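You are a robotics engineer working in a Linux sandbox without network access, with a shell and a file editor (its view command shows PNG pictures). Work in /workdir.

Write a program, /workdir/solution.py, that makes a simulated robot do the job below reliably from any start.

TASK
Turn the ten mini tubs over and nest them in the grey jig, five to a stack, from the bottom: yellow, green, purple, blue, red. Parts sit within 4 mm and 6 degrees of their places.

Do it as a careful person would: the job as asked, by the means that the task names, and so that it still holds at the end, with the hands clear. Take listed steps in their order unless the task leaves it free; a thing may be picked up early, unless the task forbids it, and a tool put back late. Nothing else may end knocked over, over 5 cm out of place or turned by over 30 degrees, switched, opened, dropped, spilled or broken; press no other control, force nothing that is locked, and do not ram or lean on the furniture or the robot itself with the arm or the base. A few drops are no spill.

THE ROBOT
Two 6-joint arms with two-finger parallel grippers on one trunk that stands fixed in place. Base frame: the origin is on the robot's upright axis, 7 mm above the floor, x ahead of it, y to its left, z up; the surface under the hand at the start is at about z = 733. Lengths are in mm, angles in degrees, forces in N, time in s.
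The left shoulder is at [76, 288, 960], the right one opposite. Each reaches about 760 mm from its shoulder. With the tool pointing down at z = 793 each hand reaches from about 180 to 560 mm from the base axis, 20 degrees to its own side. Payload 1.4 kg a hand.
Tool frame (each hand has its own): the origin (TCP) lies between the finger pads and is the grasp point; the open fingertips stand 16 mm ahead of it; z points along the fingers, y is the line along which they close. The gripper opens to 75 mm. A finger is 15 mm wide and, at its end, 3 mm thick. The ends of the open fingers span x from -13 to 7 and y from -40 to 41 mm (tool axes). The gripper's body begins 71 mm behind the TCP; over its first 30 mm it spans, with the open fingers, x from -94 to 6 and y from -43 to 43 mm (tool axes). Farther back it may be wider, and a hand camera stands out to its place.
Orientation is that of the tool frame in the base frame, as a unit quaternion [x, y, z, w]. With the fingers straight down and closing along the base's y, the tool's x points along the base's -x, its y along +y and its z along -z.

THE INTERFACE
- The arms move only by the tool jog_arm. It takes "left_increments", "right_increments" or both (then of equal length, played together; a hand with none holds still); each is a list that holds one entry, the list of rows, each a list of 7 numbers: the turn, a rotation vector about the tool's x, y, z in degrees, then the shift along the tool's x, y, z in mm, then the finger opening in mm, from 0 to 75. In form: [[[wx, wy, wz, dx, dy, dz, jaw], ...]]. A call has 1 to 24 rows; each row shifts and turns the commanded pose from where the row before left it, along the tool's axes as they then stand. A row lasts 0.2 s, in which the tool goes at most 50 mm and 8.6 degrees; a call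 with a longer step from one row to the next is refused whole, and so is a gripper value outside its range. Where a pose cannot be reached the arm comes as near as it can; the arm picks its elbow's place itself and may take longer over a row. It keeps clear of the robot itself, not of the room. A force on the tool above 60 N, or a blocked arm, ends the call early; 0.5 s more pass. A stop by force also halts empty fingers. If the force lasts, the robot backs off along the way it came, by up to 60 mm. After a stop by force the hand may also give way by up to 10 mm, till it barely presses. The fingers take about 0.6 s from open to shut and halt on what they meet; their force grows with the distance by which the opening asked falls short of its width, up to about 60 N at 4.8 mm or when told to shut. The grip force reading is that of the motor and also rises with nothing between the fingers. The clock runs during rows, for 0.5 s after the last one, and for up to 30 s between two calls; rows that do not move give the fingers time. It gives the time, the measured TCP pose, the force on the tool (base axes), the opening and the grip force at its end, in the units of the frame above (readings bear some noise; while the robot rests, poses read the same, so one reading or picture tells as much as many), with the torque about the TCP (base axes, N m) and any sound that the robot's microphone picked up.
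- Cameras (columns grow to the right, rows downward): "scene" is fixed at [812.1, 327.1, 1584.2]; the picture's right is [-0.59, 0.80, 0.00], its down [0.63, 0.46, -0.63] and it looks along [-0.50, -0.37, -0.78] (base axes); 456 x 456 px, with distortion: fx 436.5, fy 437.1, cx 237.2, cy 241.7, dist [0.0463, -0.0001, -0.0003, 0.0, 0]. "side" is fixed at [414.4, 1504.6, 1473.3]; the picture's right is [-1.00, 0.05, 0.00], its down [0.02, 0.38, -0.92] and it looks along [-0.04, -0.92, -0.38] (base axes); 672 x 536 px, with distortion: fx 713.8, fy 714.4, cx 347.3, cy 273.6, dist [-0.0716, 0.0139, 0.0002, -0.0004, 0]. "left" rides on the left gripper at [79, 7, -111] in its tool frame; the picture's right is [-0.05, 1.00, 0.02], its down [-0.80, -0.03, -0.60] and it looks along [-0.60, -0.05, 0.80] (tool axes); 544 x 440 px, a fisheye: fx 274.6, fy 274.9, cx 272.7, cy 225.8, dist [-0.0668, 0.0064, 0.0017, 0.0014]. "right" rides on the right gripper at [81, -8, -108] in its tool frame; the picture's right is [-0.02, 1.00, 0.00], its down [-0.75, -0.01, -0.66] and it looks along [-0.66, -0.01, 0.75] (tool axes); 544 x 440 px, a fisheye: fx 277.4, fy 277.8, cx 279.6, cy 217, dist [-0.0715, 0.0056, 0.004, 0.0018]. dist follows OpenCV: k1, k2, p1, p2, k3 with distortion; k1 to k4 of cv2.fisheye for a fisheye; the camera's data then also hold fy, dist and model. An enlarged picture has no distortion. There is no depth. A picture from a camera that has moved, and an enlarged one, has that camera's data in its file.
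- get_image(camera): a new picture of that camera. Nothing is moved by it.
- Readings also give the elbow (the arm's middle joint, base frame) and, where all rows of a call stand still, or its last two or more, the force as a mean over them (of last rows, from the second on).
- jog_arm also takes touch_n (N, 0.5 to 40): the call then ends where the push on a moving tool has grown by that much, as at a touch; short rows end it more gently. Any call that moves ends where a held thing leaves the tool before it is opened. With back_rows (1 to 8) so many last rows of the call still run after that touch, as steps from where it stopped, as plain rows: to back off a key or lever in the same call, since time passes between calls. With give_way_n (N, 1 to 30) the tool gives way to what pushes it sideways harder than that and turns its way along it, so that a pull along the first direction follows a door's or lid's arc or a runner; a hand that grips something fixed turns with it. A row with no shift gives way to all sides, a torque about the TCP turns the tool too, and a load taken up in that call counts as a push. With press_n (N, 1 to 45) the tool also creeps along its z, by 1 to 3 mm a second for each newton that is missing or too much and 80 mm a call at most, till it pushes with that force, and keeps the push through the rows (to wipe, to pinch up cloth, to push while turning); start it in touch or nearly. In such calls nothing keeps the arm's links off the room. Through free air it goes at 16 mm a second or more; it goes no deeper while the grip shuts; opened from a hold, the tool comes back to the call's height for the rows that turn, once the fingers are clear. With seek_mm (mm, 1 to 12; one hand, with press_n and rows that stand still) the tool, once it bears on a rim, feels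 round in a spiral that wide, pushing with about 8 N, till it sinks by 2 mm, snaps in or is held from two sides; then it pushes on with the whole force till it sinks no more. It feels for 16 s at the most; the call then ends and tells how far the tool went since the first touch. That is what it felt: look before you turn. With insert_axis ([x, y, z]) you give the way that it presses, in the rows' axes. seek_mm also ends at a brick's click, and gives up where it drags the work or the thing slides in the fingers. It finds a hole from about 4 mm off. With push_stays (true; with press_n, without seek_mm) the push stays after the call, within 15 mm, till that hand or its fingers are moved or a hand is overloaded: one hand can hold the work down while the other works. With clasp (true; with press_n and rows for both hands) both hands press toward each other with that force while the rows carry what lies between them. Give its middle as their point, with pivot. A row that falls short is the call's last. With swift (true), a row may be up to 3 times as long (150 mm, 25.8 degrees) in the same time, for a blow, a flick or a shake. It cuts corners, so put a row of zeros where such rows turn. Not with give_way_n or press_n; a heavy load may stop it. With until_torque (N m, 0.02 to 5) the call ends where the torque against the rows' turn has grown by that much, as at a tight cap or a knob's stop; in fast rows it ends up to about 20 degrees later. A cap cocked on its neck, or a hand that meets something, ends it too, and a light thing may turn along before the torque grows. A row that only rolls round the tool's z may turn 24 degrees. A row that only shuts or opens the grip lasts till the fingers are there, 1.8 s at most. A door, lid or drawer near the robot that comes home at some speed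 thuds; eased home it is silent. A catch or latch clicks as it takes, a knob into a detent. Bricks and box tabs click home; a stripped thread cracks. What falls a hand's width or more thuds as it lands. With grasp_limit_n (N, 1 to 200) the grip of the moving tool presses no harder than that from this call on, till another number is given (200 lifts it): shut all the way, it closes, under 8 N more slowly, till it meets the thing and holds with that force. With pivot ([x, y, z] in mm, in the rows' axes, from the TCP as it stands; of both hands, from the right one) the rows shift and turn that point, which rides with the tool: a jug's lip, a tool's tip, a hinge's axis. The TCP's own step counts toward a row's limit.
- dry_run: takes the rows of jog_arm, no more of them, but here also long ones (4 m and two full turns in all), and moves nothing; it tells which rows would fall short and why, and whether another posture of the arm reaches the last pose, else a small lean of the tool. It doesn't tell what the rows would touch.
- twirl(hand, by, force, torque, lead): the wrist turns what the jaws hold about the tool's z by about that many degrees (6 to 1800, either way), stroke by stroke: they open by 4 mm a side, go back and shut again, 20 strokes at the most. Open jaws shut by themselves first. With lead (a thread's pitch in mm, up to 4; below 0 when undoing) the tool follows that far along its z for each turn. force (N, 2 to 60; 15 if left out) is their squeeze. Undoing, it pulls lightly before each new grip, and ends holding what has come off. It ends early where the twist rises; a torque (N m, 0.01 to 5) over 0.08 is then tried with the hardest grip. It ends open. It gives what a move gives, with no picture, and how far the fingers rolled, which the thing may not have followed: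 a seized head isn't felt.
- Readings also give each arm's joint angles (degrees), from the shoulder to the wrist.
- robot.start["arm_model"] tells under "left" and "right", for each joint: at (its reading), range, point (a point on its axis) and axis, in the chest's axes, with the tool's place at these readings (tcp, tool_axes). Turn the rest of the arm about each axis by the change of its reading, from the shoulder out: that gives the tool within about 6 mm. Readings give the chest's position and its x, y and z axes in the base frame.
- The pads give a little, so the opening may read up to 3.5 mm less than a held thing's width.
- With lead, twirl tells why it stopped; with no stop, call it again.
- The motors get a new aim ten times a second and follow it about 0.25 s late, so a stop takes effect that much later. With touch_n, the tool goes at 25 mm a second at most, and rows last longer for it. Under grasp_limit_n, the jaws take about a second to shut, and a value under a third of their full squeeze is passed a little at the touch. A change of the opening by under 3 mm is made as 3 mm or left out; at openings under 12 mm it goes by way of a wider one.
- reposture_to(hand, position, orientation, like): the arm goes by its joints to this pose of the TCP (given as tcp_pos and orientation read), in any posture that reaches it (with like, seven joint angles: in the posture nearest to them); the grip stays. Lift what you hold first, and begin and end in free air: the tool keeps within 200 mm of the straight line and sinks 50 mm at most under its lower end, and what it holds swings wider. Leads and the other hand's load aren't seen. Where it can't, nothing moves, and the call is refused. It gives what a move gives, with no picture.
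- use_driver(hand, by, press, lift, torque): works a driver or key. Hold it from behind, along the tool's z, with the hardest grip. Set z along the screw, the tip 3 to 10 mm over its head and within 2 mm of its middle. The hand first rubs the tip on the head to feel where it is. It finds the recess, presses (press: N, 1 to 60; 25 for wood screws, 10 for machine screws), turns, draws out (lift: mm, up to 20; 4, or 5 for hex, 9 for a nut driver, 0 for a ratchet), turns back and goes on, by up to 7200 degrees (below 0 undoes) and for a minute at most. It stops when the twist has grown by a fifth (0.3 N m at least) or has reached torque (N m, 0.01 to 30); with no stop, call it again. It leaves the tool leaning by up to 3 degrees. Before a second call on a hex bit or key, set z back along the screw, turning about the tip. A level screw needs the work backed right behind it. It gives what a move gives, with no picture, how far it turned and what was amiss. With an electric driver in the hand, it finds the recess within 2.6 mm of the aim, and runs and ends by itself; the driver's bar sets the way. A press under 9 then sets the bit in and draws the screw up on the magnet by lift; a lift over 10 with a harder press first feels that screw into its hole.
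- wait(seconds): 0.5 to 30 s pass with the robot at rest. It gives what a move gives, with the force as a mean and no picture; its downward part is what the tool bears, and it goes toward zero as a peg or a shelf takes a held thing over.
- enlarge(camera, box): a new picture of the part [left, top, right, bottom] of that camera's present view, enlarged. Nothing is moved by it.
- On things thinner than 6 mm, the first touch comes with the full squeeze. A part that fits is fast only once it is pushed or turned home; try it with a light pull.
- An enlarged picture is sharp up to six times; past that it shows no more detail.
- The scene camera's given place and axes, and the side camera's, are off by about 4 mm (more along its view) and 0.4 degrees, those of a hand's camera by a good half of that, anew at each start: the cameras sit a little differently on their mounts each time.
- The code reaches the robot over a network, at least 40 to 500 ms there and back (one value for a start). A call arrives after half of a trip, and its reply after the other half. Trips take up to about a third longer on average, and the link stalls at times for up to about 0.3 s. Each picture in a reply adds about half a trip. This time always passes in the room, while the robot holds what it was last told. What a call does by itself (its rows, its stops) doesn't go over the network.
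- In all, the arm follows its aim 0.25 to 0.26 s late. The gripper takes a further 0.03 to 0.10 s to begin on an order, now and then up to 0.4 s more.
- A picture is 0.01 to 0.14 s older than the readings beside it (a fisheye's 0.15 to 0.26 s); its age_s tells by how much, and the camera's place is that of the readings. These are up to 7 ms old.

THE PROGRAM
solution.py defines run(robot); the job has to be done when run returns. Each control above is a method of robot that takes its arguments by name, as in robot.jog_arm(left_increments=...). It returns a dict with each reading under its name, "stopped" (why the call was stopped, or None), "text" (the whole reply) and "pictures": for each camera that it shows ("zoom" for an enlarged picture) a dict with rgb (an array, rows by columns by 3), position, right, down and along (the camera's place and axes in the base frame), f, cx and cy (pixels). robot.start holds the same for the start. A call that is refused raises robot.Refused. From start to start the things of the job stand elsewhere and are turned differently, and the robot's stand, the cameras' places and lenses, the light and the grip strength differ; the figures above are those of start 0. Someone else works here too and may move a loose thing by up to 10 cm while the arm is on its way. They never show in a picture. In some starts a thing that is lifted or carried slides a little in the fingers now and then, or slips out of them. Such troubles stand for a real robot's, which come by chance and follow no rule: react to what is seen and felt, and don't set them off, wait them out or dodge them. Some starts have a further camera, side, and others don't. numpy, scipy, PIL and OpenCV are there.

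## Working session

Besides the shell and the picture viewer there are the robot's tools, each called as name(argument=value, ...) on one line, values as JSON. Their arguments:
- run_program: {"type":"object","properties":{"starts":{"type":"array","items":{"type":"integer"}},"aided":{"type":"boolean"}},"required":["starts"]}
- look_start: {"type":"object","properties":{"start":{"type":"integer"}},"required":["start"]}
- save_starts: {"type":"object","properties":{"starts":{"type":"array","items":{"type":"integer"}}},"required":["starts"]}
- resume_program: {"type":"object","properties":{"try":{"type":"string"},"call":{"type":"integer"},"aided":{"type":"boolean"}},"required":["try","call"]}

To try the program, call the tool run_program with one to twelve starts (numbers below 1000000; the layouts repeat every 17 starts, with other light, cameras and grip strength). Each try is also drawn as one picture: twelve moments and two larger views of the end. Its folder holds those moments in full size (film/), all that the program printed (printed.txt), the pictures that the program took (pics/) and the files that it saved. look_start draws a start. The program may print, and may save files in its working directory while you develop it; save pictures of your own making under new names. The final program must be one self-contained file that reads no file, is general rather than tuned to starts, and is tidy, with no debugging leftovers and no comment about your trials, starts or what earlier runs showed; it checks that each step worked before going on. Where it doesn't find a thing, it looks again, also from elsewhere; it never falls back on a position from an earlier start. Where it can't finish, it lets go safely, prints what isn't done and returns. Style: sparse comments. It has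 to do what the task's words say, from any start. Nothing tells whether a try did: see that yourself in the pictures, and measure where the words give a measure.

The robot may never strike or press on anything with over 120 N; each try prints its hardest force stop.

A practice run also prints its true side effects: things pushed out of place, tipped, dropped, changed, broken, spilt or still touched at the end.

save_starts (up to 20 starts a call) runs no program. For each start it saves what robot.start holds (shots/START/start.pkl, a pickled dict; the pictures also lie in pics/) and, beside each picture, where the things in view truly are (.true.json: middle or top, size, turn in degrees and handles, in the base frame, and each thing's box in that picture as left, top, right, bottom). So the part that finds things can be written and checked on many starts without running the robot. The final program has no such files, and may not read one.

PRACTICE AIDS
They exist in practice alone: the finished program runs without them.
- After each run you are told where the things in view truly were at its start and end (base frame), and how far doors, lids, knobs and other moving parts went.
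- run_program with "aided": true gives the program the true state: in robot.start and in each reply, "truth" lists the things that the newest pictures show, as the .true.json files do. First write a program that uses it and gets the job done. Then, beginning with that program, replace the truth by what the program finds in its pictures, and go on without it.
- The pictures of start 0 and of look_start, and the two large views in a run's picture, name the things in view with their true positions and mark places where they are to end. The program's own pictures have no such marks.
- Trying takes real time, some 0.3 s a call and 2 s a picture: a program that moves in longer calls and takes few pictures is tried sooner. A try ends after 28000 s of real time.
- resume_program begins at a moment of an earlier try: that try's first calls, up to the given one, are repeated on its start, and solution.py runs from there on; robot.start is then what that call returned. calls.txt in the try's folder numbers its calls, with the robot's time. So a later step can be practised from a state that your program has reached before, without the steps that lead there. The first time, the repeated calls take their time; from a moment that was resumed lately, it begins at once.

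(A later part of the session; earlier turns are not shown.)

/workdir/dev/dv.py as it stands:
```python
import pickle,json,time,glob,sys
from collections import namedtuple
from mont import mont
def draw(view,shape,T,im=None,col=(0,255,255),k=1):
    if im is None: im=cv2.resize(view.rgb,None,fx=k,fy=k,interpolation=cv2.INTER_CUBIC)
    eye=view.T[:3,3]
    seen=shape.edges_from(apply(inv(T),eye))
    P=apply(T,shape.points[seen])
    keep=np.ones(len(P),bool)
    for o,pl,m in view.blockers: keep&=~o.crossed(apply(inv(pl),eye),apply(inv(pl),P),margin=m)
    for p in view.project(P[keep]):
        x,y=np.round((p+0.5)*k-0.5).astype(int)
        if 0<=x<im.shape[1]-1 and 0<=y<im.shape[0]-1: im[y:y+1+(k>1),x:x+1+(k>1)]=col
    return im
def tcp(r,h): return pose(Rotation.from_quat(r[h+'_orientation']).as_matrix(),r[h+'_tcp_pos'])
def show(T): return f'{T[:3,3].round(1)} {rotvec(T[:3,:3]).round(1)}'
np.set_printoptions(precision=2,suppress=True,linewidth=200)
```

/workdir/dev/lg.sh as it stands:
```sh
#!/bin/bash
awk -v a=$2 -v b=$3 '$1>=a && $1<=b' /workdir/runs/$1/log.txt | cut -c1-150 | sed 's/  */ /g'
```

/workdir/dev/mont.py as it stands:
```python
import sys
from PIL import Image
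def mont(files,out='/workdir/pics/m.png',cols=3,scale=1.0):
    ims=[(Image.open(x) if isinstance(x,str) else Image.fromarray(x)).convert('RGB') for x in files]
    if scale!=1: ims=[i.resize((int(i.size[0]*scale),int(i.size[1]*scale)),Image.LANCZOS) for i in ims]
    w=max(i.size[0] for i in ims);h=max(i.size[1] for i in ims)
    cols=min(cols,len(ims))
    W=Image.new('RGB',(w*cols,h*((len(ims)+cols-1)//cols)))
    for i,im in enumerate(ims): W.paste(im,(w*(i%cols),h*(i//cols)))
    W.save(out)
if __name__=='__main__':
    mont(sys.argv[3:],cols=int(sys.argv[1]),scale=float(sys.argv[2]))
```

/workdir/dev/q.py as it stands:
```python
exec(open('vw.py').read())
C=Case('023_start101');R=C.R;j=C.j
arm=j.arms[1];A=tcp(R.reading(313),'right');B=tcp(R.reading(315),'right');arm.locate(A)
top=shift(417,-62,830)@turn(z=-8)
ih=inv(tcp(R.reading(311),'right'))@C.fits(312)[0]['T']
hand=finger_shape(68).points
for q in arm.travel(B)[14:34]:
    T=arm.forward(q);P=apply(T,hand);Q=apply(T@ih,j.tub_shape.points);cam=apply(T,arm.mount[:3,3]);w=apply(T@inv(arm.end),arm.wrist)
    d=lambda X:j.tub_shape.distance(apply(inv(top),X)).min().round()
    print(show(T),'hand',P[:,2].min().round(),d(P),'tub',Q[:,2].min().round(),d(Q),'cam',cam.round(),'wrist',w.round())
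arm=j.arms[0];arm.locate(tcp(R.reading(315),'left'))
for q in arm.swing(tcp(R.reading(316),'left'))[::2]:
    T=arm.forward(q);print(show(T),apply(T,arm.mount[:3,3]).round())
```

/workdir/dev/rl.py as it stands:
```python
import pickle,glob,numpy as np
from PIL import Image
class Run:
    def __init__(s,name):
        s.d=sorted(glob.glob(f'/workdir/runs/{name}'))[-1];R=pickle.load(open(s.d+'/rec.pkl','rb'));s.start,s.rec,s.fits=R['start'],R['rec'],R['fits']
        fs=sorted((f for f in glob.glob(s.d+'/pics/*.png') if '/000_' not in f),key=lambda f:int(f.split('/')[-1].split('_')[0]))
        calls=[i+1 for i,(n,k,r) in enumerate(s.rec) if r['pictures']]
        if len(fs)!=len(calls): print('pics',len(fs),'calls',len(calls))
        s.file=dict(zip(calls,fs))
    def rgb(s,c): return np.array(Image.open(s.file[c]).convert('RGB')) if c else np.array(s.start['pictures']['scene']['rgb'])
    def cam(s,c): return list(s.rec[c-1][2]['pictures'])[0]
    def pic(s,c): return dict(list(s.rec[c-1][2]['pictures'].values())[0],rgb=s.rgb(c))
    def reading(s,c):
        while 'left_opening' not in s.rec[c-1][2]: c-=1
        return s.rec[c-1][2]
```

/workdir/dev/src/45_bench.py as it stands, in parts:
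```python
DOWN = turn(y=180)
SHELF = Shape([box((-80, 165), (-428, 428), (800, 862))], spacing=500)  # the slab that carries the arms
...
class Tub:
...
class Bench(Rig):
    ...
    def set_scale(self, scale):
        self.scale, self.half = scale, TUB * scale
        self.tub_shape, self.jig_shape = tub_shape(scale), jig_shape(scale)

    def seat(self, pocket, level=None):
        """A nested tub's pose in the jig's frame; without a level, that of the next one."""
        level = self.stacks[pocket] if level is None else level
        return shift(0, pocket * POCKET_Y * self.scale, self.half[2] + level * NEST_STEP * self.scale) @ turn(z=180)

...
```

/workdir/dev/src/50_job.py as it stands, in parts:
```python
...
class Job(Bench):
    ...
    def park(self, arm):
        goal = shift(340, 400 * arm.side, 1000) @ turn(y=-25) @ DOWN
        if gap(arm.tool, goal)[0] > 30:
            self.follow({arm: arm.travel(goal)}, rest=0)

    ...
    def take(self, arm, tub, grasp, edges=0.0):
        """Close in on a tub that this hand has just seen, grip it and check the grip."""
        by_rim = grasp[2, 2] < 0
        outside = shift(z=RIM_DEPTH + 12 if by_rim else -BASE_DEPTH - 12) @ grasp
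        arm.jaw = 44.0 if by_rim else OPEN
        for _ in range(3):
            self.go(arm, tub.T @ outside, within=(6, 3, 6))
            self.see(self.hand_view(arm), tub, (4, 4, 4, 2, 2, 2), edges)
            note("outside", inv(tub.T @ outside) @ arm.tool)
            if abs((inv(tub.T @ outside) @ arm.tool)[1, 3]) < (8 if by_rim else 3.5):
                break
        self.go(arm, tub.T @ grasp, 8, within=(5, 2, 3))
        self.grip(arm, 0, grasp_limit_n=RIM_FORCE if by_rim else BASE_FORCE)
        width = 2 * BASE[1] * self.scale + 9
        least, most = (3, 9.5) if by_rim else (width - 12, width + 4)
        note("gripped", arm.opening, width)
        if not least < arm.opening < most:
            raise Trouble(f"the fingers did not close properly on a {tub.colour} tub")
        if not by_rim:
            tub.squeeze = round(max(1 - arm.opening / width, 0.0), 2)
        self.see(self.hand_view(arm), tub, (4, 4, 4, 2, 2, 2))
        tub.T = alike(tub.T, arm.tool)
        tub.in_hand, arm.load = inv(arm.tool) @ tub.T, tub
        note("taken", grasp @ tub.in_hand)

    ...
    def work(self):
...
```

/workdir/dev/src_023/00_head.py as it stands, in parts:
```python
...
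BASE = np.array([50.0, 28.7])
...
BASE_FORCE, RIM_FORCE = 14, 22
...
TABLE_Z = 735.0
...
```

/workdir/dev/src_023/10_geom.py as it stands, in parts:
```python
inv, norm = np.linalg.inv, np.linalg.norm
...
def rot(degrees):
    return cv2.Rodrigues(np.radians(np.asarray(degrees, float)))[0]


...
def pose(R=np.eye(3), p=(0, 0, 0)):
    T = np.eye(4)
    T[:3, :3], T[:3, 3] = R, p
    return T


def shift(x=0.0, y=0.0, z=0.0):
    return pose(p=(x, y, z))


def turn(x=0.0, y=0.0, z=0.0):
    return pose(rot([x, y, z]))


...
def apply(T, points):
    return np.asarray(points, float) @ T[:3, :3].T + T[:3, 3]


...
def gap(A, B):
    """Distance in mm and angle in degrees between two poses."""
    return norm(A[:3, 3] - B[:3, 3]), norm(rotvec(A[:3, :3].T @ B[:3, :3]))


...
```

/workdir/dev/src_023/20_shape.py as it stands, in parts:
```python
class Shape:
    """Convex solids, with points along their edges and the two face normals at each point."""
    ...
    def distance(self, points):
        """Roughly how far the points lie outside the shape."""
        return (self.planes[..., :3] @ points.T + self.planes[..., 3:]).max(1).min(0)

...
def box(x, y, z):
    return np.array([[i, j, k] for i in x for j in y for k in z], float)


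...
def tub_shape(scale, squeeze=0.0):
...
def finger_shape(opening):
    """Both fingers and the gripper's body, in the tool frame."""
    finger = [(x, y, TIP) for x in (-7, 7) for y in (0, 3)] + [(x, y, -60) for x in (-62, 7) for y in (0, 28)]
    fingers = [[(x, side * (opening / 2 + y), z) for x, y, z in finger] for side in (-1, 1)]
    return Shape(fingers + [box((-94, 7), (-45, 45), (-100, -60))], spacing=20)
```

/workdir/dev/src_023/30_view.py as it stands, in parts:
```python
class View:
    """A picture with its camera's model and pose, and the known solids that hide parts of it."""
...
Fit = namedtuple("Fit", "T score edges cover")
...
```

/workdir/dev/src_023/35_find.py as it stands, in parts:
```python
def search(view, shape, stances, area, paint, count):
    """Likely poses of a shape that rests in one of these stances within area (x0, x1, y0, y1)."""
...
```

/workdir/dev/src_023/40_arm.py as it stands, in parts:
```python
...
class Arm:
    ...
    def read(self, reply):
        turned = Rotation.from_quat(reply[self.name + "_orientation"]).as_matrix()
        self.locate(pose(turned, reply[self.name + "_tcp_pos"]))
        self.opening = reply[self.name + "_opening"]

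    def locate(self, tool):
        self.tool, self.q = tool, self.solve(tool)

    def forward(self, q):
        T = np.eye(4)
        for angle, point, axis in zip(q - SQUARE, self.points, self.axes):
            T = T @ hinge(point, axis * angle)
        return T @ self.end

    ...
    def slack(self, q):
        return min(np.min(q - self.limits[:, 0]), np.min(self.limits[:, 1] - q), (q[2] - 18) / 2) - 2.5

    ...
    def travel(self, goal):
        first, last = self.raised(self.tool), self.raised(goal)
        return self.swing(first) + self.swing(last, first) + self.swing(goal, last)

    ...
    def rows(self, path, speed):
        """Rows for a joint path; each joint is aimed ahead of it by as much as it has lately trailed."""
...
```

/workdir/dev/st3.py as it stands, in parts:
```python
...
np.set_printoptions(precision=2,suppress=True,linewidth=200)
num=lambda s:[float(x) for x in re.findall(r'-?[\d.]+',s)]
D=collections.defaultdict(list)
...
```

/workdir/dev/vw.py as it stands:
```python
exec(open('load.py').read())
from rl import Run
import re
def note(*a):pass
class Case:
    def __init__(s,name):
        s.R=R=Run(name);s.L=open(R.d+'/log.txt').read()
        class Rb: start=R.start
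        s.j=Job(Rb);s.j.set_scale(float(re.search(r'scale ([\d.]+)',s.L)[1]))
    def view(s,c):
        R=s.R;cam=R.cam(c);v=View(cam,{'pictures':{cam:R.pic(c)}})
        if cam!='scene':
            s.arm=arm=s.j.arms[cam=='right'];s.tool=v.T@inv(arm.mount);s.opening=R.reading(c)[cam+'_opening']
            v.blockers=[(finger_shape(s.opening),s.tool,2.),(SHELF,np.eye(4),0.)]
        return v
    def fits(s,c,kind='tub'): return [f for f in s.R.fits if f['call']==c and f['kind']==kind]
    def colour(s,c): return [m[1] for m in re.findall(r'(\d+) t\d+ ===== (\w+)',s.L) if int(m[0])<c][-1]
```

```bash
cd /workdir/dev && python3 q.py; cat load.py; ./lg.sh 023_start101 300 345 | grep -v fit
```

```text
[ 273.4 -400.   957.5] [ -16.4 -173.5   -2.8] hand 940.0 221.0 tub 905.0 250.0 cam [ 205. -398. 1070.] wrist [ 332. -415. 1118.]
[ 272.1 -399.4  965. ] [ -16.4 -173.5   -2.8] hand 948.0 219.0 tub 913.0 249.0 cam [ 203. -397. 1077.] wrist [ 331. -414. 1126.]
[ 272.1 -399.4  965. ] [ -16.4 -173.5   -2.8] hand 948.0 219.0 tub 913.0 249.0 cam [ 203. -397. 1077.] wrist [ 331. -414. 1126.]
[ 306.9 -382.   950.2] [ 22.1 177.8   6.2] hand 932.0 202.0 tub 890.0 224.0 cam [ 226. -378. 1054.] wrist [ 346. -404. 1116.]
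[ 340.9 -361.6  939.2] [ 25.8 171.   10.7] hand 918.0 183.0 tub 872.0 197.0 cam [ 249. -356. 1034.] wrist [ 360. -392. 1108.]
[ 373.2 -338.1  932.2] [ 28.6 164.6  16.3] hand 908.0 162.0 tub 859.0 166.0 cam [ 273. -334. 1017.] wrist [ 374. -379. 1099.]
[ 402.7 -311.7  929.2] [ 30.6 158.5  22.9] hand 901.0 138.0 tub 852.0 132.0 cam [ 295. -310. 1005.] wrist [ 386. -365. 1092.]
[ 428.7 -282.7  929.9] [ 31.8 153.   30.3] hand 899.0 116.0 tub 849.0 95.0 cam [ 315. -284.  996.] wrist [ 397. -349. 1086.]
[ 450.3 -251.6  934.1] [ 32.4 147.9  38.3] hand 901.0 87.0 tub 852.0 55.0 cam [ 332. -258.  991.] wrist [ 407. -333. 1080.]
[ 466.8 -219.1  941.4] [ 32.4 143.4  46.8] hand 906.0 90.0 tub 859.0 36.0 cam [ 345. -232.  990.] wrist [ 415. -315. 1075.]
[ 477.9 -185.8  951.3] [ 31.8 139.3  55.6] hand 914.0 73.0 tub 870.0 26.0 cam [ 354. -206.  992.] wrist [ 422. -297. 1070.]
[ 483.  -152.5  963.1] [ 30.5 135.8  64.7] hand 924.0 64.0 tub 885.0 25.0 cam [ 359. -181.  996.] wrist [ 427. -278. 1066.]
[ 482.3 -119.9  976.4] [ 28.6 132.9  73.9] hand 937.0 77.0 tub 902.0 42.0 cam [ 359. -158. 1003.] wrist [ 430. -259. 1063.]
[475.7 -88.9 990.3] [ 26.2 130.5  83.1] hand 950.0 90.0 tub 921.0 60.0 cam [ 355. -137. 1010.] wrist [ 431. -240. 1061.]
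[ 463.7  -60.2 1004.4] [ 23.1 128.7  92.2] hand 963.0 102.0 tub 940.0 80.0 cam [ 346. -118. 1019.] wrist [ 431. -220. 1058.]
[ 446.6  -34.3 1018. ] [ 19.3 127.4 101.1] hand 971.0 110.0 tub 959.0 98.0 cam [ 335. -104. 1027.] wrist [ 428. -201. 1057.]
[ 425.1  -11.7 1030.7] [ 14.9 126.9 109.7] hand 978.0 117.0 tub 976.0 115.0 cam [ 321.  -92. 1034.] wrist [ 423. -182. 1056.]
[ 399.9    7.1 1041.8] [  9.7 126.9 117.7] hand 984.0 124.0 tub 991.0 131.0 cam [ 305.  -84. 1041.] wrist [ 417. -164. 1055.]
[ 399.9    7.1 1041.8] [  9.7 126.9 117.7] hand 984.0 124.0 tub 991.0 131.0 cam [ 305.  -84. 1041.] wrist [ 417. -164. 1055.]
[ 399.9    7.1 1041.8] [  9.7 126.9 117.7] hand 984.0 124.0 tub 991.0 131.0 cam [ 305.  -84. 1041.] wrist [ 417. -164. 1055.]
[ 339.1  399.6 1000. ] [  0.2 155.    0.2] [ 221.  405. 1067.]
[378.8 365.7 996.5] [ -8.1 146.1 -10.9] [ 252.  371. 1044.]
[ 410.9  327.7 1000.4] [-14.2 138.  -23.6] [ 279.  336. 1032.]
[ 433.   287.3 1010.5] [-18.4 130.9 -37.5] [ 299.  299. 1029.]
[ 443.8  246.4 1025.1] [-20.9 125.1 -52.1] [ 310.  266. 1033.]
[ 442.6  207.3 1042.1] [-21.8 120.7 -67. ] [ 310.  236. 1043.]
[ 430.   172.  1059.4] [-21.2 117.9 -81.8] [ 301.  214. 1056.]
[ 407.4  142.1 1075. ] [-19.2 117.  -96.1] [ 285.  200. 1069.]
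import glob
for f in sorted(glob.glob('/workdir/dev/src/*.py')): exec(compile(open(f).read(),f,'exec'))
exec(open('/workdir/dev/dv.py').read())
301 t689 over seat [0.4 -2.9 50.4][0.6 0.4 0.1]
305 t698 RESULT 4 [-0.3 -1.7 1.6][0.5 0.4 0.4]
305 t698 top 3 [-0.9 -0.4 -0.5][0.1 0.2 0.2]
305 t698 ===== red
305 t698 plan right -26.24 [-2.2 0.0 -24.1][-15.7 0.0 179.3] None tub [258.0 -384.9 766.4][-179.1 16.1 0.4]
309 t708 outside [-1.5 0.1 5.5][-0.2 -1.2 -0.1]
311 t713 gripped 68.5 71.29
312 t713 taken [2.8 -0.0 -5.1][-3.5 0.1 179.4]
313 t715 meeting [-0.2 -0.5 -0.0 1.1 0.1 -0.1] 20
319 t728 outside [-0.4 -0.2 -0.4][-0.5 0.4 -0.1]
321 t735 gripped 7.2 71.29
322 t735 taken [-2.9 -0.4 -2.6][0.5 1.2 0.6]
325 t743 pocket left 1 0 [48.5 42.9 25.2][156.9 -8.1 -58.5]
327 t748 TROUBLE the jig is not where it was expected
329 t757 put down 21.84 [487.9 205.3 765.4][-0.3 1.0 134.0]
335 t769 landed 8 16.88
339 t775 ===== red
339 t775 plan left -22.38 [30.2 -43.5 25.0][-164.6 -3.3 29.0] None tub [498.1 201.8 785.1][-3.6 0.6 133.7]
343 t782 outside [-2.5 7.3 -1.3][0.3 0.0 -0.0]
345 t789 gripped 6.6 71.29
```

```bash
cd /workdir/dev && grep -l "class .*(Job)" *.py; cat dv.py; ls /workdir/shots | head -50; python3 -c "
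import json;d=json.load(open('/workdir/shots/1/pics/000_scene.true.json'));print(json.dumps(d)[:1500])"
```

```text
import pickle,json,time,glob,sys
from collections import namedtuple
from mont import mont
def draw(view,shape,T,im=None,col=(0,255,255),k=1):
    if im is None: im=cv2.resize(view.rgb,None,fx=k,fy=k,interpolation=cv2.INTER_CUBIC)
    eye=view.T[:3,3]
    seen=shape.edges_from(apply(inv(T),eye))
    P=apply(T,shape.points[seen])
    keep=np.ones(len(P),bool)
    for o,pl,m in view.blockers: keep&=~o.crossed(apply(inv(pl),eye),apply(inv(pl),P),margin=m)
    for p in view.project(P[keep]):
        x,y=np.round((p+0.5)*k-0.5).astype(int)
        if 0<=x<im.shape[1]-1 and 0<=y<im.shape[0]-1: im[y:y+1+(k>1),x:x+1+(k>1)]=col
    return im
def tcp(r,h): return pose(Rotation.from_quat(r[h+'_orientation']).as_matrix(),r[h+'_tcp_pos'])
def show(T): return f'{T[:3,3].round(1)} {rotvec(T[:3,:3]).round(1)}'
np.set_printoptions(precision=2,suppress=True,linewidth=200)
0
1
10
11
12
13
14
15
16
2
3
4
5
6
7
8
9Traceback (most recent call last):
  File "<string>", line 2, in <module>
    import json;d=json.load(open('/workdir/shots/1/pics/000_scene.true.json'));print(json.dumps(d)[:1500])
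                            ~~~~^^^^^^^^^^^^^^^^^^^^^^^^^^^^^^^^^^^^^^^^^^^^^
FileNotFoundError: [Errno 2] No such file or directory: '/workdir/shots/1/pics/000_scene.true.json'
```

```bash
cd /workdir/dev && cat > fk.py <<'EOF'
# kinematic dry run over recorded layouts: clearance of every carried path
exec(open('vw.py').read())
def P6(s):
    a=np.array(re.findall(r'-?[\d.]+',s),float);return pose(rot(a[3:6]),a[:3])
class Fake(Job):
    def setup(s,L):
        s.set_scale(float(re.search(r'scale ([\d.]+)',L)[1]))
        s.jig=P6(re.search(r'jig [\d.]+ (\[.*\])',L[L.index('scale'):])[1])
        s.loose=[Tub(m[0],P6(m[1])) for m in re.findall(r'(\w+) [\d.]+ (\[.*\]) TAKEN',L)[:10]]
        s.log=[];s.cur=None;s.n=0
    def survey(s):
        for arm in s.arms: s.follow({arm:arm.travel(shift(280,240*arm.side,1035)@turn(y=-10)@DOWN)})
    def hand_view(s,arm): return None
    def behind(s,v,p): return None
    def spot(s,v,tub): s.cur=tub;return Fit(tub.T,1,1,1)
    def see(s,*a,**k): pass
    def see_jig(s,v,near,sp): return s.jig
    def check_stack(s,*a,**k): pass
    def inspect(s): pass
    def grip(s,arm,o,**k):
        arm.jaw=o;arm.opening=o if o else (7 if k.get('grasp_limit_n')==RIM_FORCE else 2*BASE[1]*s.scale+7)
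    def follow(s,paths,speed=36.,rest=3):
        (arm,path),=paths.items();who=sys._getframe(1).f_code.co_name
        if who!='go':
            worst={};sl=min(arm.slack(q) for q in path)
            fine=[a+(b-a)*t for a,b in zip(path,path[1:]) for t in (0,.5)]
            for q in fine:
                T=arm.forward(q)
                w=apply(T@inv(arm.end),arm.wrist)
                parts={'hand':apply(T,finger_shape(arm.jaw or arm.opening).points),'cam':apply(T,arm.mount[:3,3]+box(*[(-18,18)]*3)),'wrist':w+box(*[(-35,35)]*3)}
                if arm.load: parts['tub']=apply(T@arm.load.in_hand,s.tub_shape.points[::3])
                for k,P in parts.items():
                    st=min([s.tub_shape.distance(apply(inv(N),P)).min() for N in [s.jig@s.seat(p,l) for p,c in s.stacks.items() for l in range(c)]],default=999)
                    lo=min([s.tub_shape.distance(apply(inv(o.T),P)).min() for o in s.loose],default=999)
                    for kind,d in (('stack',st),('loose',lo),('z',P[:,2].min()-TABLE_Z),('shelf',SHELF.distance(P).min())):
                        if d<worst.get(kind,(999,))[0]: worst[kind]=(round(d),k)
            s.log.append((who+('+' if arm.load else '')+str(len(path) if len(path) in(16,48) else ''),worst,round(sl,1),sum(s.stacks.values()),gap(arm.tool,arm.forward(path[-1]))))
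        s.n+=len(arm.rows(path,speed))+rest
        arm.locate(arm.forward(path[-1]));arm.aim=arm.q
names=sys.argv[1:] or [d.split('/')[-1] for d in sorted(glob.glob('/workdir/runs/023*')+glob.glob('/workdir/runs/020*'))]
allr={};rows=[]
for name in names:
    C=Case(name)
    class Rb: start=C.R.start
    f=Fake(Rb);f.setup(C.L)
    if len(f.loose)<10: continue
    try: f.work()
    except Exception as e: print(name,'ERR',repr(e))
    for a in f.arms: f.park(a)
    rows.append(f.n)
    for who,w,sl,n,g in f.log:
        for kind,(d,k) in w.items(): allr.setdefault((who,kind),[]).append((d,k,name[9:],n))
        allr.setdefault((who,'slack'),[]).append((sl,'',name[9:],n))
for k,v in sorted(allr.items()):
    v.sort();print(k,len(v),' '.join(f'{d}{p[:1]}({n},{c})' for d,p,n,c in v[:6]),'median',v[len(v)//2][0])
print('rows',np.mean(rows))
EOF
time python3 fk.py
```

```text
020_start10 ERR AttributeError("type object 'Rb' has no attribute 'get_image'")
023_start102 ERR AttributeError("type object 'Rb' has no attribute 'get_image'")
('approach48', 'loose') 196 53c(105,1) 57c(100,1) 57c(111,1) 62h(16,1) 62h(16,3) 63h(101,1) median 70
('approach48', 'shelf') 196 21h(106,8) 24h(106,2) 24h(21,8) 26h(21,2) 30h(102,2) 31h(13,8) median 103
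('approach48', 'slack') 196 3.1(107,1) 3.5(24,1) 3.5(24,9) 3.7(10,0) 3.7(111,7) 3.8(108,3) median 8.4
('approach48', 'stack') 175 26h(101,8) 29h(16,8) 30h(29,8) 33h(18,8) 34h(100,8) 34h(103,8) median 46
('approach48', 'z') 196 88h(106,1) 88h(111,1) 89h(110,1) 89h(21,1) 90h(102,1) 90h(25,1) median 123
('deliver+', 'loose') 175 -2c(111,4) 1c(100,1) 5c(104,0) 8c(106,2) 8t(110,5) 9c(29,1) median 33
('deliver+', 'shelf') 194 -13t(23,3) -10t(108,3) -6t(13,5) -2t(23,5) 2t(108,5) 4t(13,8) median 147
('deliver+', 'slack') 194 13.6(105,8) 13.9(104,1) 14.4(111,1) 14.4(111,4) 14.5(18,0) 14.7(106,8) median 34.4
('deliver+', 'stack') 173 6h(16,8) 7h(101,8) 11h(13,8) 11h(18,4) 12h(103,4) 12t(25,4) median 80
('deliver+', 'z') 194 -10t(107,6) -10t(24,6) -9t(110,6) -9t(24,9) -8t(23,1) -8t(24,7) median -2
('hand_over', 'loose') 175 179h(16,0) 179h(16,1) 179h(16,2) 179h(16,3) 179h(16,4) 181h(103,0) median 191
('hand_over', 'shelf') 194 151c(24,6) 153c(109,9) 154c(105,0) 154c(109,1) 154c(109,2) 154c(109,4) median 161
('hand_over', 'slack') 194 6.5(104,2) 6.5(104,6) 6.5(104,9) 9.8(104,4) 11.8(106,8) 12.9(104,1) median 20.0
('hand_over', 'stack') 173 131h(108,9) 131h(109,9) 131h(23,9) 132h(105,9) 132h(107,9) 132h(13,9) median 166
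('hand_over', 'z') 194 242h(23,3) 242h(23,5) 243h(108,3) 243h(108,8) 243h(109,9) 246h(105,6) median 248
('hand_over+48', 'loose') 175 27t(110,5) 29t(13,3) 31t(16,3) 33t(100,6) 33t(103,2) 34t(101,3) median 52
('hand_over+48', 'shelf') 194 -21t(23,3) -15t(108,3) -12t(13,5) -9t(23,5) -5t(108,5) 3t(13,8) median 139
('hand_over+48', 'slack') 194 3.3(107,1) 3.7(10,0) 3.7(111,7) 4.0(109,7) 4.1(103,0) 4.2(106,6) median 13.3
('hand_over+48', 'stack') 173 6t(101,8) 6t(16,8) 13t(18,4) 15t(104,2) 15t(110,4) 15t(25,4) median 52
('hand_over+48', 'z') 194 50t(107,6) 50t(24,6) 51t(110,6) 51t(24,9) 52t(23,1) 52t(24,7) median 58
('hand_over16', 'loose') 175 170h(103,2) 170h(103,4) 171h(103,1) 172h(104,2) 172h(16,1) 172h(16,2) median 183
('hand_over16', 'shelf') 194 117c(104,1) 120c(104,2) 120c(104,4) 120c(104,6) 120c(104,9) 123c(13,8) median 135
('hand_over16', 'slack') 194 12.3(106,8) 17.5(104,2) 17.5(104,6) 17.5(104,9) 18.1(106,3) 18.1(106,5) median 26.4
('hand_over16', 'stack') 173 140h(107,9) 140h(13,9) 141h(108,9) 142h(23,9) 143h(24,8) 144h(16,8) median 173
('hand_over16', 'z') 194 230h(104,2) 230h(104,6) 230h(104,9) 233h(104,4) 234h(104,1) 236h(106,9) median 241
('look_out48', 'loose') 4 83h(102,2) 104h(10,2) 192h(10,2) 192h(102,2) median 192
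('look_out48', 'shelf') 4 92h(102,2) 104c(10,2) 142h(10,2) 142h(102,2) median 142
('look_out48', 'slack') 4 5.7(10,2) 5.7(10,2) 5.7(102,2) 5.7(102,2) median 5.7
('look_out48', 'stack') 4 73h(10,2) 81h(102,2) 196h(10,2) 200h(102,2) median 196
('look_out48', 'z') 4 138h(10,2) 141h(102,2) 248h(10,2) 248h(102,2) median 248
('park48', 'loose') 240 70h(101,2) 70h(16,2) 71c(109,2) 72h(104,2) 73h(29,2) 74h(18,2) median 167
('park48', 'shelf') 278 46c(106,10) 49c(21,2) 51c(102,2) 51c(106,2) 58c(10,2) 62c(21,10) median 129
('park48', 'slack') 278 3.5(24,8) 3.8(108,2) 3.9(107,2) 4.0(101,8) 4.2(29,10) 4.9(106,8) median 20.0
('park48', 'stack') 236 35h(10,2) 35h(100,2) 35h(101,2) 35h(102,2) 35h(103,2) 35h(104,2) median 138
('park48', 'z') 278 93h(106,2) 94h(110,2) 94h(21,2) 94h(25,2) 95h(102,2) 95h(104,2) median 225
('place+48', 'loose') 175 43t(16,1) 44t(25,0) 45t(101,1) 46t(110,0) 47t(18,0) 48t(102,0) median 81
('place+48', 'shelf') 194 44c(106,0) 44c(106,3) 46c(21,3) 47c(106,5) 47c(106,6) 48c(21,0) median 121
('place+48', 'slack') 194 4.1(110,0) 4.1(110,3) 4.1(110,5) 4.1(110,7) 4.1(110,8) 4.3(24,1) median 12.1
('place+48', 'stack') 173 19t(108,9) 20t(23,9) 22t(13,9) 28t(16,9) 31t(107,9) 34t(101,8) median 47
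('place+48', 'z') 194 65t(104,0) 65t(104,1) 65t(109,0) 65t(109,1) 65t(110,0) 65t(110,1) median 122
('survey48', 'loose') 42 136h(23,0) 138h(101,0) 138h(108,0) 138h(16,0) 138h(21,0) 142h(29,0) median 169
('survey48', 'shelf') 42 81h(104,0) 91h(103,0) 97h(21,0) 105h(24,0) 106h(100,0) 106h(25,0) median 127
('survey48', 'slack') 42 0.4(109,0) 1.3(23,0) 1.5(25,0) 2.1(13,0) 2.7(110,0) 2.7(16,0) median 5.7
('survey48', 'z') 42 195h(21,0) 198h(108,0) 198h(23,0) 201h(102,0) 202h(29,0) 202h(29,0) median 225
rows 1732.7619047619048
real	7m17.993s
user	7m14.701s
sys	0m0.951s
```

```bash
cd /workdir/dev && python3 - <<'EOF'
s=open('fk.py').read()
i=s.index("    def follow");j=s.index("names=")
s=s[:i]+'''    def follow(s,paths,speed=36.,rest=3):
        (arm,path),=paths.items();who=sys._getframe(1).f_code.co_name
        if who!='go':
            s.log.append(dict(who=who,n=len(path),arm=arm.name,A=arm.tool,B=arm.forward(path[-1]),ih=arm.load.in_hand if arm.load else None,jaw=arm.jaw or arm.opening,stacks=dict(s.stacks),loose=[o.T for o in s.loose],jig=s.jig,scale=s.scale))
        arm.locate(arm.forward(path[-1]));arm.aim=arm.q
names=sys.argv[2:]
out={}
for name in names:
    C=Case(name)
    class Rb: start=C.R.start
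    f=Fake(Rb);f.setup(C.L)
    try: f.work()
    except Exception as e: print(name,'ERR',repr(e))
    for a in f.arms: f.park(a)
    st=dict(C.R.start)
    out[name]=(st,f.log)
pickle.dump(out,open(sys.argv[1],'wb'))
'''
open('fk.py','w').write(s)
EOF
(python3 fk.py fkA.pkl $(ls /workdir/runs | grep ^023) &  python3 fk.py fkB.pkl $(ls /workdir/runs | grep ^020); wait); grep -E "scale|TAKEN" /workdir/runs/023_start108/log.txt /workdir/runs/023_start102/log.txt | cut -d: -f2
```

```text
020_start10 ERR AttributeError("type object 'Rb' has no attribute 'get_image'")
023_start102 ERR AttributeError("type object 'Rb' has no attribute 'get_image'")
  5 t6 scale 1.074 jig 0.51 [420.9 49.4 740.4][0.0 -0.0 11.2]
  5 t6     yellow 1.007 [431.0 278.9 772.0][-42.0 173.7 1.7] TAKEN
  5 t6     yellow 0.941 [571.3 -264.2 770.5][0.1 179.0 -1.7] TAKEN
  5 t6     green 1.001 [282.3 -64.4 762.8][-140.5 110.6 -0.1] TAKEN
  5 t6     green 0.624 [221.4 376.3 765.8][18.2 -178.7 -1.9] TAKEN
  5 t6     purple 0.981 [235.0 254.8 764.6][-29.2 177.3 2.0] TAKEN
  5 t6     purple 0.976 [513.5 -131.5 767.9][-25.4 177.7 -1.2] TAKEN
  5 t6     blue 1.084 [327.6 -210.6 761.6][14.9 -179.3 1.1] TAKEN
  5 t6     blue 0.864 [449.7 415.8 760.5][-36.4 175.9 1.3] TAKEN
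  5 t6     red 0.967 [241.1 105.2 767.8][-156.3 89.0 1.2] TAKEN
  5 t6     red 0.891 [358.9 -376.5 766.0][61.0 -169.3 -0.7] TAKEN
  5 t5 scale 0.965 jig 0.509 [397.8 -49.9 740.9][0.0 0.0 -7.6]
  5 t5     yellow 0.865 [462.7 157.2 764.2][-14.5 177.5 0.4] TAKEN
  5 t5     yellow 0.664 [421.6 -363.6 764.9][-176.6 32.8 1.0] TAKEN
  5 t5     green 0.911 [326.0 342.4 762.1][-2.8 180.0 -1.1] TAKEN
  5 t5     green 0.851 [208.1 -113.3 763.0][126.2 -127.9 -0.0] TAKEN
  5 t5     purple 1.081 [277.0 168.4 762.4][-5.2 -179.9 1.7] TAKEN
  5 t5     purple 1.029 [448.3 -230.8 762.8][175.8 -34.9 1.5] TAKEN
  5 t5     blue 0.984 [501.0 270.9 762.2][179.2 -8.1 -1.0] TAKEN
  5 t5     blue 0.769 [224.5 -259.0 760.8][175.7 -30.4 -0.8] TAKEN
  5 t5     red 0.995 [252.9 29.2 764.6][112.3 -140.2 0.7] TAKEN
  5 t5     red 0.531 [208.5 -378.2 763.9][177.0 -32.6 -0.1] TAKEN
 90 t220     green 0.6 [272.4 -118.4 762.5][124.2 -128.8 -4.7] TAKEN
```

View /workdir/runs/023_start108/film.png

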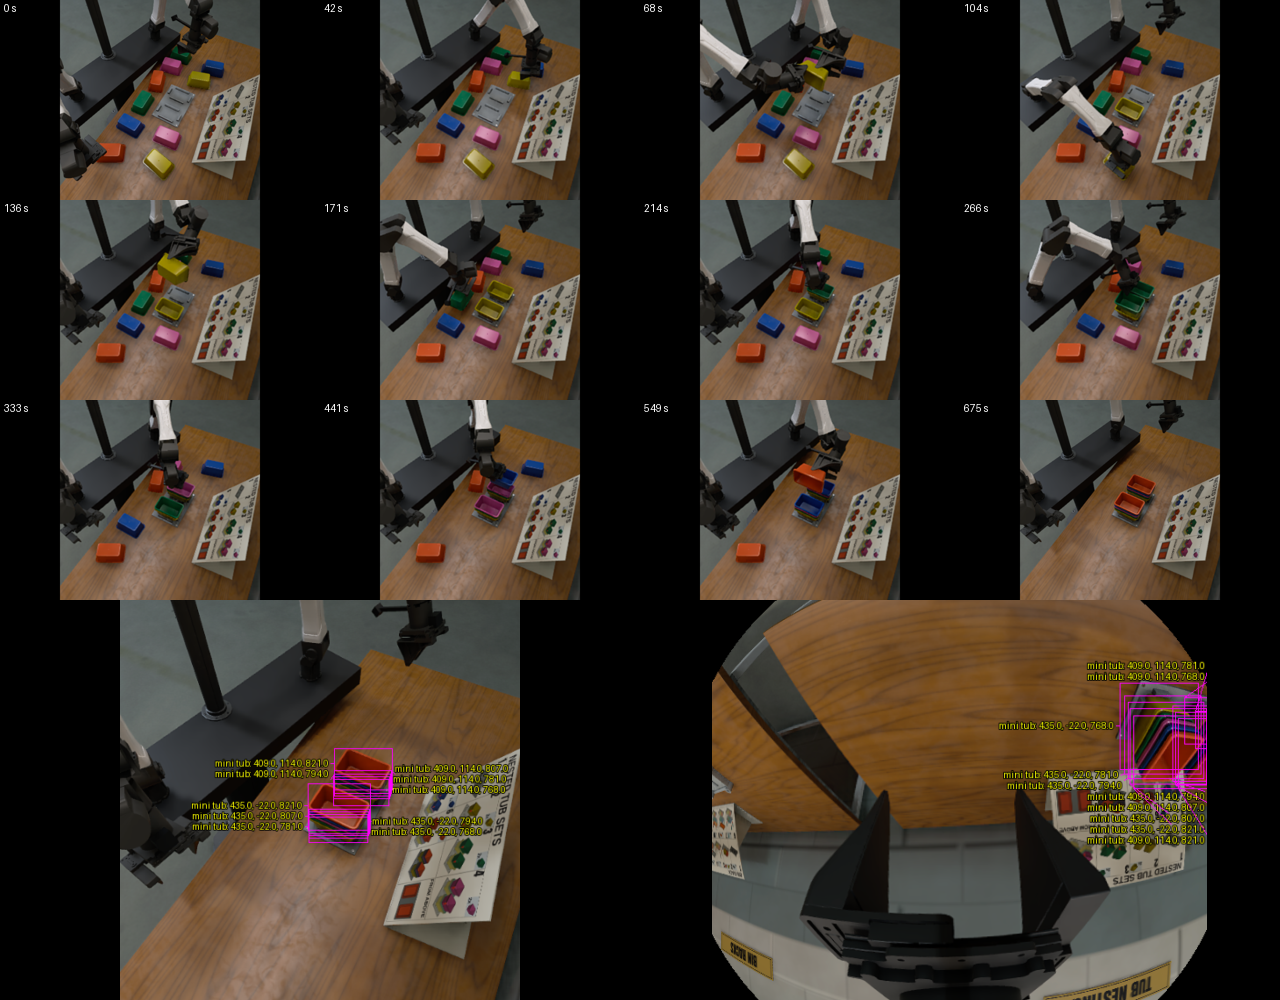

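```bash
cd /workdir/dev && cat > q2.py <<'EOF'
exec(open('vw.py').read())
st=pickle.load(open('/workdir/shots/0/start.pkl','rb'))
S=Shape([box((-80, 165), (-428, 428), (800, 862))], spacing=6)
ims=[]
for cam in('scene','side'):
    v=View(cam,st);ims.append(draw(v,S,np.eye(4),k=2))
ims[1]=ims[1][300:1072,400:1200]
h=max(i.shape[0] for i in ims)
cv2.imwrite('/workdir/pics/shelf.png',np.hstack([np.pad(i,((0,h-i.shape[0]),(0,0),(0,0))) for i in ims])[...,::-1])
EOF
python3 q2.py
```

```text
(no output)
```

View /workdir/pics/shelf.png

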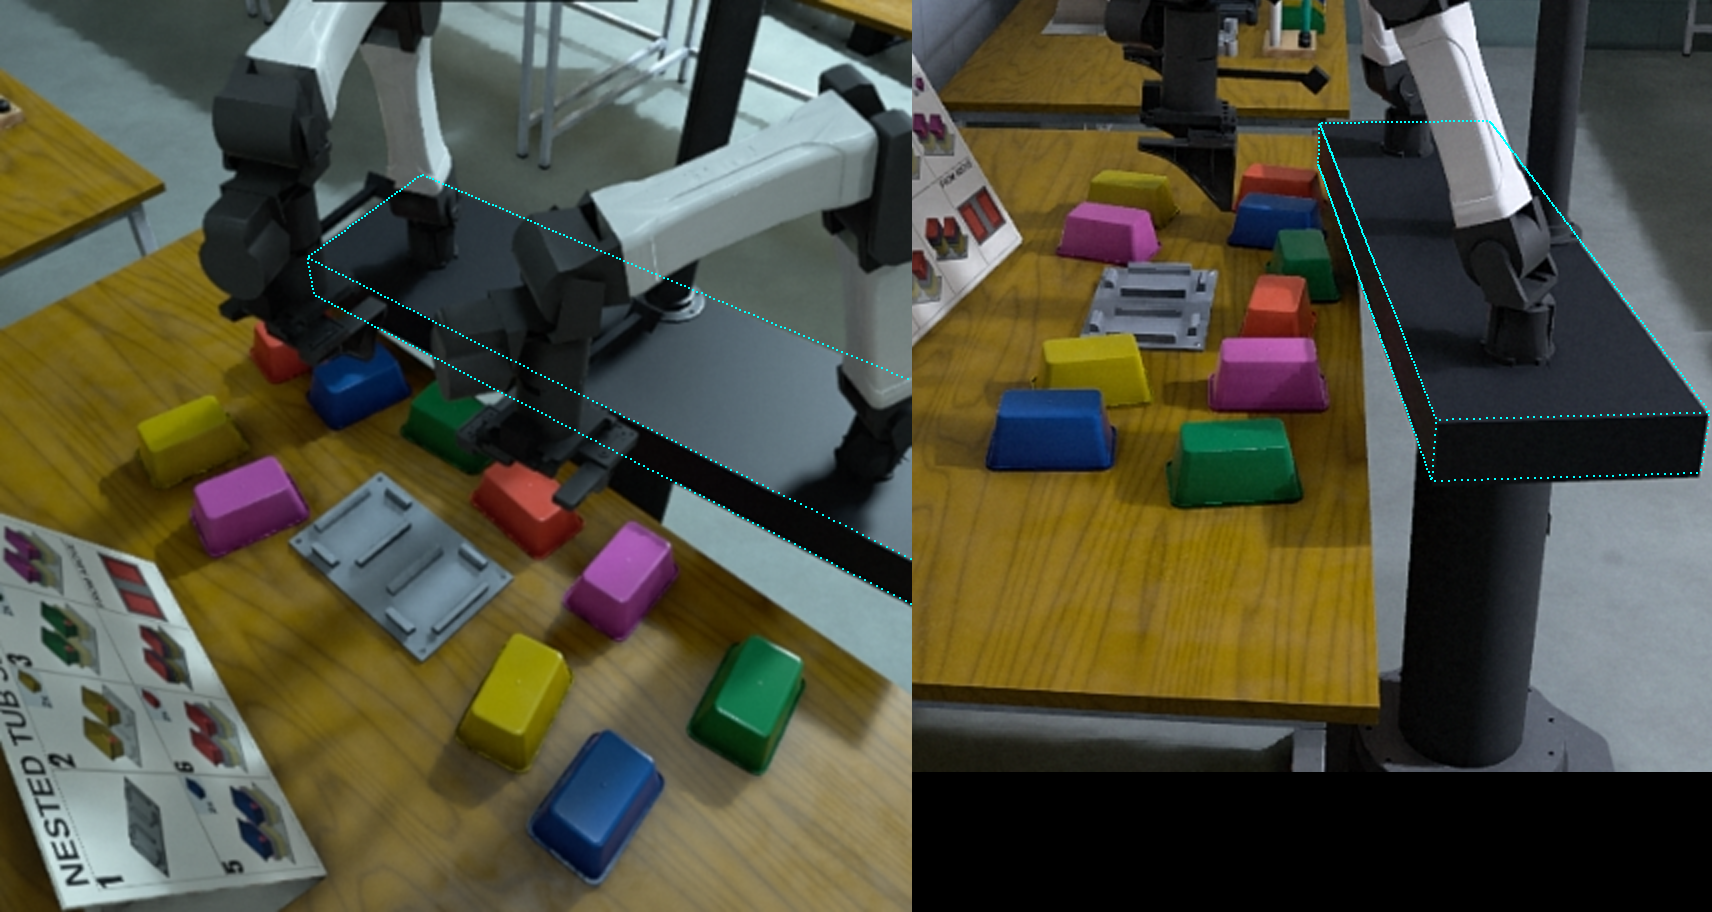

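```bash
cd /workdir/dev && for s in 100 103 105 107; do echo "## $s"; grep -E "plan |TROUBLE" /workdir/runs/023_start$s/log.txt | grep -B1 TROUBLE | cut -c1-170; done; for r in 023_start108 020_start23 020_start13 023_start102; do echo "## $r"; grep -E "plan |fit hand_over" /workdir/runs/$r/log.txt | sed 's/  */ /g' | sed 's/plan \(left\|right\).*tub/\1/' | cut -c1-120; done
```

```text
## 100
269 t712 plan right -26.28 [-2.2 0.0 -22.8][0.0 -10.0 0.0] None tub [522.9 -327.6 765.9][0.1 177.6 -1.5]
280 t741 TROUBLE stopped in row 9 (right hand): the held thing left the tool; the commanded pose is now the measured one
## 103
  5 t7 plan left -5.193 [-3.9 0.0 -20.4][52.6 -0.0 172.1] None tub [629.9 176.4 764.3][-178.9 14.4 -1.7]
 30 t96 TROUBLE stopped in row 19 (right hand): the held thing left the tool; the commanded pose is now the measured one
## 105
204 t454 plan right -16.48 [2.2 -0.0 -22.7][15.7 -0.0 179.3] None tub [407.5 -221.8 761.3][178.0 -10.8 -0.6]
218 t479 TROUBLE stopped in row 6 (right hand): the held thing left the tool; the commanded pose is now the measured one
227 t491 plan right -15.07 [0.0 0.0 -23.0][0.0 0.0 0.0] None tub [436.4 -221.7 758.9][-30.6 -177.0 3.9]
239 t543 TROUBLE stopped in row 7 (right hand): the held thing left the tool; the commanded pose is now the measured one
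--
336 t791 plan right -25.59 [-2.2 0.0 -22.7][0.0 -10.0 0.0] None tub [410.3 -380.9 760.5][20.1 -178.7 0.2]
346 t815 TROUBLE stopped in row 5 (right hand): the held thing left the tool; the commanded pose is now the measured one
## 107
 37 t106 plan right -21 [-3.9 0.0 -21.3][52.6 -0.0 172.1] None tub [634.5 -251.9 766.1][179.6 -7.2 -0.3]
 50 t130 TROUBLE stopped in row 6 (right hand): the held thing left the tool; the commanded pose is now the measured one
## 023_start108
 5 t6 left [431.0 278.9 772.0][-42.0 173.7 1.7]
 17 t58 fit hand_over tub 0.502 0.64 0.964 [-7.5 12.9 -1.3][-1.8 -1.9 -6.6]
 37 t92 right [571.3 -264.2 770.5][0.1 179.0 -1.7]
 50 t117 fit hand_over tub 0.559 0.664 0.923 [12.5 10.6 -1.6][-1.3 -4.1 -5.6]
 71 t153 right [282.3 -64.4 762.8][-140.5 110.6 -0.1]
 84 t182 fit hand_over tub 0.551 0.645 0.955 [12.8 11.1 -3.6][-0.5 -0.5 -5.2]
100 t214 left [221.4 376.3 765.8][18.2 -178.7 -1.9]
111 t238 fit hand_over tub 0.534 0.682 1 [-10.9 14.0 -1.9][-3.6 -15.7 -4.9]
129 t273 right [513.5 -131.5 767.9][-25.4 177.7 -1.2]
141 t300 fit hand_over tub 0.554 0.621 0.957 [13.9 10.7 1.7][-1.9 -4.7 -5.4]
157 t333 left [235.0 254.8 764.6][-29.2 177.3 2.0]
168 t357 fit hand_over tub 0.49 0.588 1 [-7.4 12.3 1.9][-3.2 -0.0 -6.2]
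184 t394 right [327.6 -210.6 761.6][14.9 -179.3 1.1]
195 t419 fit hand_over tub 0.549 0.625 0.996 [11.1 10.0 -7.6][-0.3 -1.9 -5.3]
211 t453 left [449.7 415.8 760.5][-36.4 175.9 1.3]
222 t478 fit hand_over tub 0.526 0.612 0.975 [-9.2 15.1 -6.6][-1.9 -1.6 -6.7]
241 t522 left [241.1 105.2 767.8][-156.3 89.0 1.2]
254 t554 fit hand_over tub 0.513 0.625 1 [-7.3 11.5 1.0][-3.0 -1.9 -6.4]
271 t598 right [358.9 -376.5 766.0][61.0 -169.3 -0.7]
288 t634 fit hand_over tub 0.548 0.649 0.996 [11.1 11.1 -2.4][-1.1 -3.5 -5.5]
## 020_start23
 5 t6 left [426.9 263.8 768.0][-40.8 174.9 2.3]
 17 t63 fit hand_over tub 0.435 0.622 0.947 [1.4 10.0 1.9][-0.9 -2.7 -6.8]
 17 t63 fit hand_over tub 0.437 0.619 0.947 [1.4 10.0 2.0][-0.9 -2.7 -6.8]
 36 t102 right [561.0 -267.6 758.1][2.4 -179.6 -2.0]
 47 t130 fit hand_over tub 0.534 0.615 0.949 [2.6 6.6 -2.5][-0.1 -2.8 -5.0]
 64 t167 right [276.2 -73.6 762.7][140.9 -111.6 -2.0]
 79 t203 fit hand_over tub 0.535 0.648 0.945 [3.8 6.4 -3.0][0.1 -0.1 -5.8]
 95 t239 left [215.5 366.1 766.6][18.5 -178.5 -2.0]
107 t268 fit hand_over tub 0.517 0.657 1 [-5.6 8.6 -2.7][-3.6 -16.0 -5.7]
123 t306 right [508.0 -139.1 769.5][-26.1 177.4 -1.5]
136 t335 fit hand_over tub 0.536 0.61 0.964 [3.9 5.7 1.5][-1.6 -2.0 -4.9]
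152 t371 left [232.2 245.8 767.6][29.7 -176.8 -2.3]
163 t398 fit hand_over tub 0.462 0.568 1 [-5.7 8.8 3.6][-2.2 -8.4 -6.8]
179 t436 right [323.9 -221.2 760.5][14.1 -179.3 1.4]
190 t463 fit hand_over tub 0.545 0.637 0.963 [3.9 5.4 -2.8][-1.4 -0.3 -5.6]
211 t508 left [404.5 109.6 804.6][-1.3 -0.4 -169.7]
213 t511 left [444.1 405.0 761.4][-35.7 176.1 2.0]
224 t538 fit hand_over tub 0.549 0.632 0.98 [-0.3 10.9 -5.5][-0.9 -1.4 -7.1]
241 t578 left [238.5 94.3 764.6][-156.0 89.0 1.9]
256 t615 fit hand_over tub 0.546 0.653 0.935 [5.0 10.2 -3.1][-2.8 1.5 -5.2]
275 t656 right [352.5 -383.7 766.0][-60.5 169.0 -1.2]
287 t686 fit hand_over tub 0.581 0.705 0.964 [3.4 6.9 -0.4][-0.1 -3.2 -4.7]
## 020_start13
 5 t5 left [419.5 308.1 762.3][-4.8 179.3 -1.1]
 18 t59 fit hand_over tub 0.419 0.581 1 [22.8 -24.4 0.7][1.5 -5.5 7.7]
 18 t59 fit hand_over tub 0.428 0.581 1 [22.9 -24.4 0.7][1.5 -5.6 7.7]
 40 t102 right [517.3 -220.9 767.6][-37.6 174.8 -0.5]
 52 t130 fit hand_over tub 0.554 0.709 0.956 [-19.8 -28.3 -6.7][3.4 -5.1 9.1]
 71 t168 right [285.0 -31.3 762.2][136.6 -116.5 1.1]
 86 t203 fit hand_over tub 0.533 0.686 0.934 [-16.4 -26.3 -6.1][2.5 -4.9 9.6]
102 t237 left [212.7 489.0 763.1][-10.9 178.4 2.2]
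116 t268 fit hand_over tub 0.48 0.602 0.978 [24.5 -29.8 -3.4][1.3 -6.7 7.8]
132 t302 right [489.7 -75.9 766.8][-2.2 179.0 -0.8]
145 t330 fit hand_over tub 0.56 0.697 0.924 [-16.1 -28.4 -3.3][3.2 -5.6 9.2]
164 t368 left [221.6 362.6 764.3][5.1 -179.4 -1.0]
175 t394 fit hand_over tub 0.445 0.59 0.987 [20.4 -24.0 -3.8][2.1 -6.1 7.9]
193 t432 right [331.9 -172.5 759.0][-1.8 179.4 -1.8]
204 t458 fit hand_over tub 0.555 0.69 0.959 [-18.3 -26.2 -6.9][4.2 -4.7 9.1]
220 t493 left [370.6 485.4 766.0][-26.9 176.7 1.3]
231 t519 fit hand_over tub 0.485 0.616 0.978 [23.3 -28.8 -1.9][-0.7 -5.7 7.8]
249 t557 left [238.6 224.1 765.3][156.8 -88.1 -0.1]
262 t583 left [247.4 137.7 755.0][153.8 -88.2 -8.9]
275 t621 fit hand_over tub 0.486 0.637 0.941 [27.4 -31.5 0.4][0.4 -7.9 8.2]
294 t659 right [341.3 -311.8 764.9][179.3 -8.2 -1.4]
305 t686 fit hand_over tub 0.596 0.722 0.959 [-20.7 -24.4 -8.0][4.6 -4.2 8.9]
## 023_start102
 5 t5 left [462.7 157.2 764.2][-14.5 177.5 0.4]
 17 t61 fit hand_over tub 0.502 0.662 0.904 [-10.4 -0.4 17.1][-1.2 -6.8 1.1]
 36 t96 right [421.6 -363.6 764.9][-176.6 32.8 1.0]
 49 t124 fit hand_over tub 0.535 0.672 1 [21.9 5.2 2.3][2.1 -4.2 2.0]
 68 t160 right [208.1 -113.3 763.0][126.2 -127.9 -0.0]
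 90 t220 right [272.4 -118.4 762.5][124.2 -128.8 -4.7]
103 t262 fit hand_over tub 0.492 0.621 0.967 [22.7 6.3 3.5][1.9 -2.7 2.3]
120 t297 left [326.0 342.4 762.1][-2.8 180.0 -1.1]
131 t324 fit hand_over tub 0.51 0.645 0.946 [-14.3 -0.4 10.5][-0.7 -5.1 0.8]
147 t357 right [448.3 -230.8 762.8][175.8 -34.9 1.5]
160 t384 fit hand_over tub 0.538 0.625 1 [19.9 4.4 0.3][2.5 -3.2 1.9]
176 t417 left [277.0 168.4 762.4][-5.2 -179.9 1.7]
187 t442 fit hand_over tub 0.576 0.716 0.973 [0.3 1.1 25.2][-1.2 -1.4 2.6]
205 t480 right [224.5 -259.0 760.8][175.7 -30.4 -0.8]
216 t505 fit hand_over tub 0.496 0.588 0.986 [16.5 1.8 -8.7][2.6 5.6 -1.2]
232 t539 left [501.0 270.9 762.2][179.2 -8.1 -1.0]
243 t566 fit hand_over tub 0.553 0.654 0.947 [-15.1 1.8 9.8][-1.7 -4.6 0.3]
260 t602 left [252.9 29.2 764.6][112.3 -140.2 0.7]
274 t638 fit hand_over tub 0.614 0.709 0.909 [-12.4 0.2 7.2][-1.5 -3.1 0.7]
290 t677 right [208.5 -378.2 763.9][177.0 -32.6 -0.1]
302 t705 fit hand_over tub 0.535 0.736 1 [22.6 4.9 -6.4][2.0 -19.9 1.1]
```

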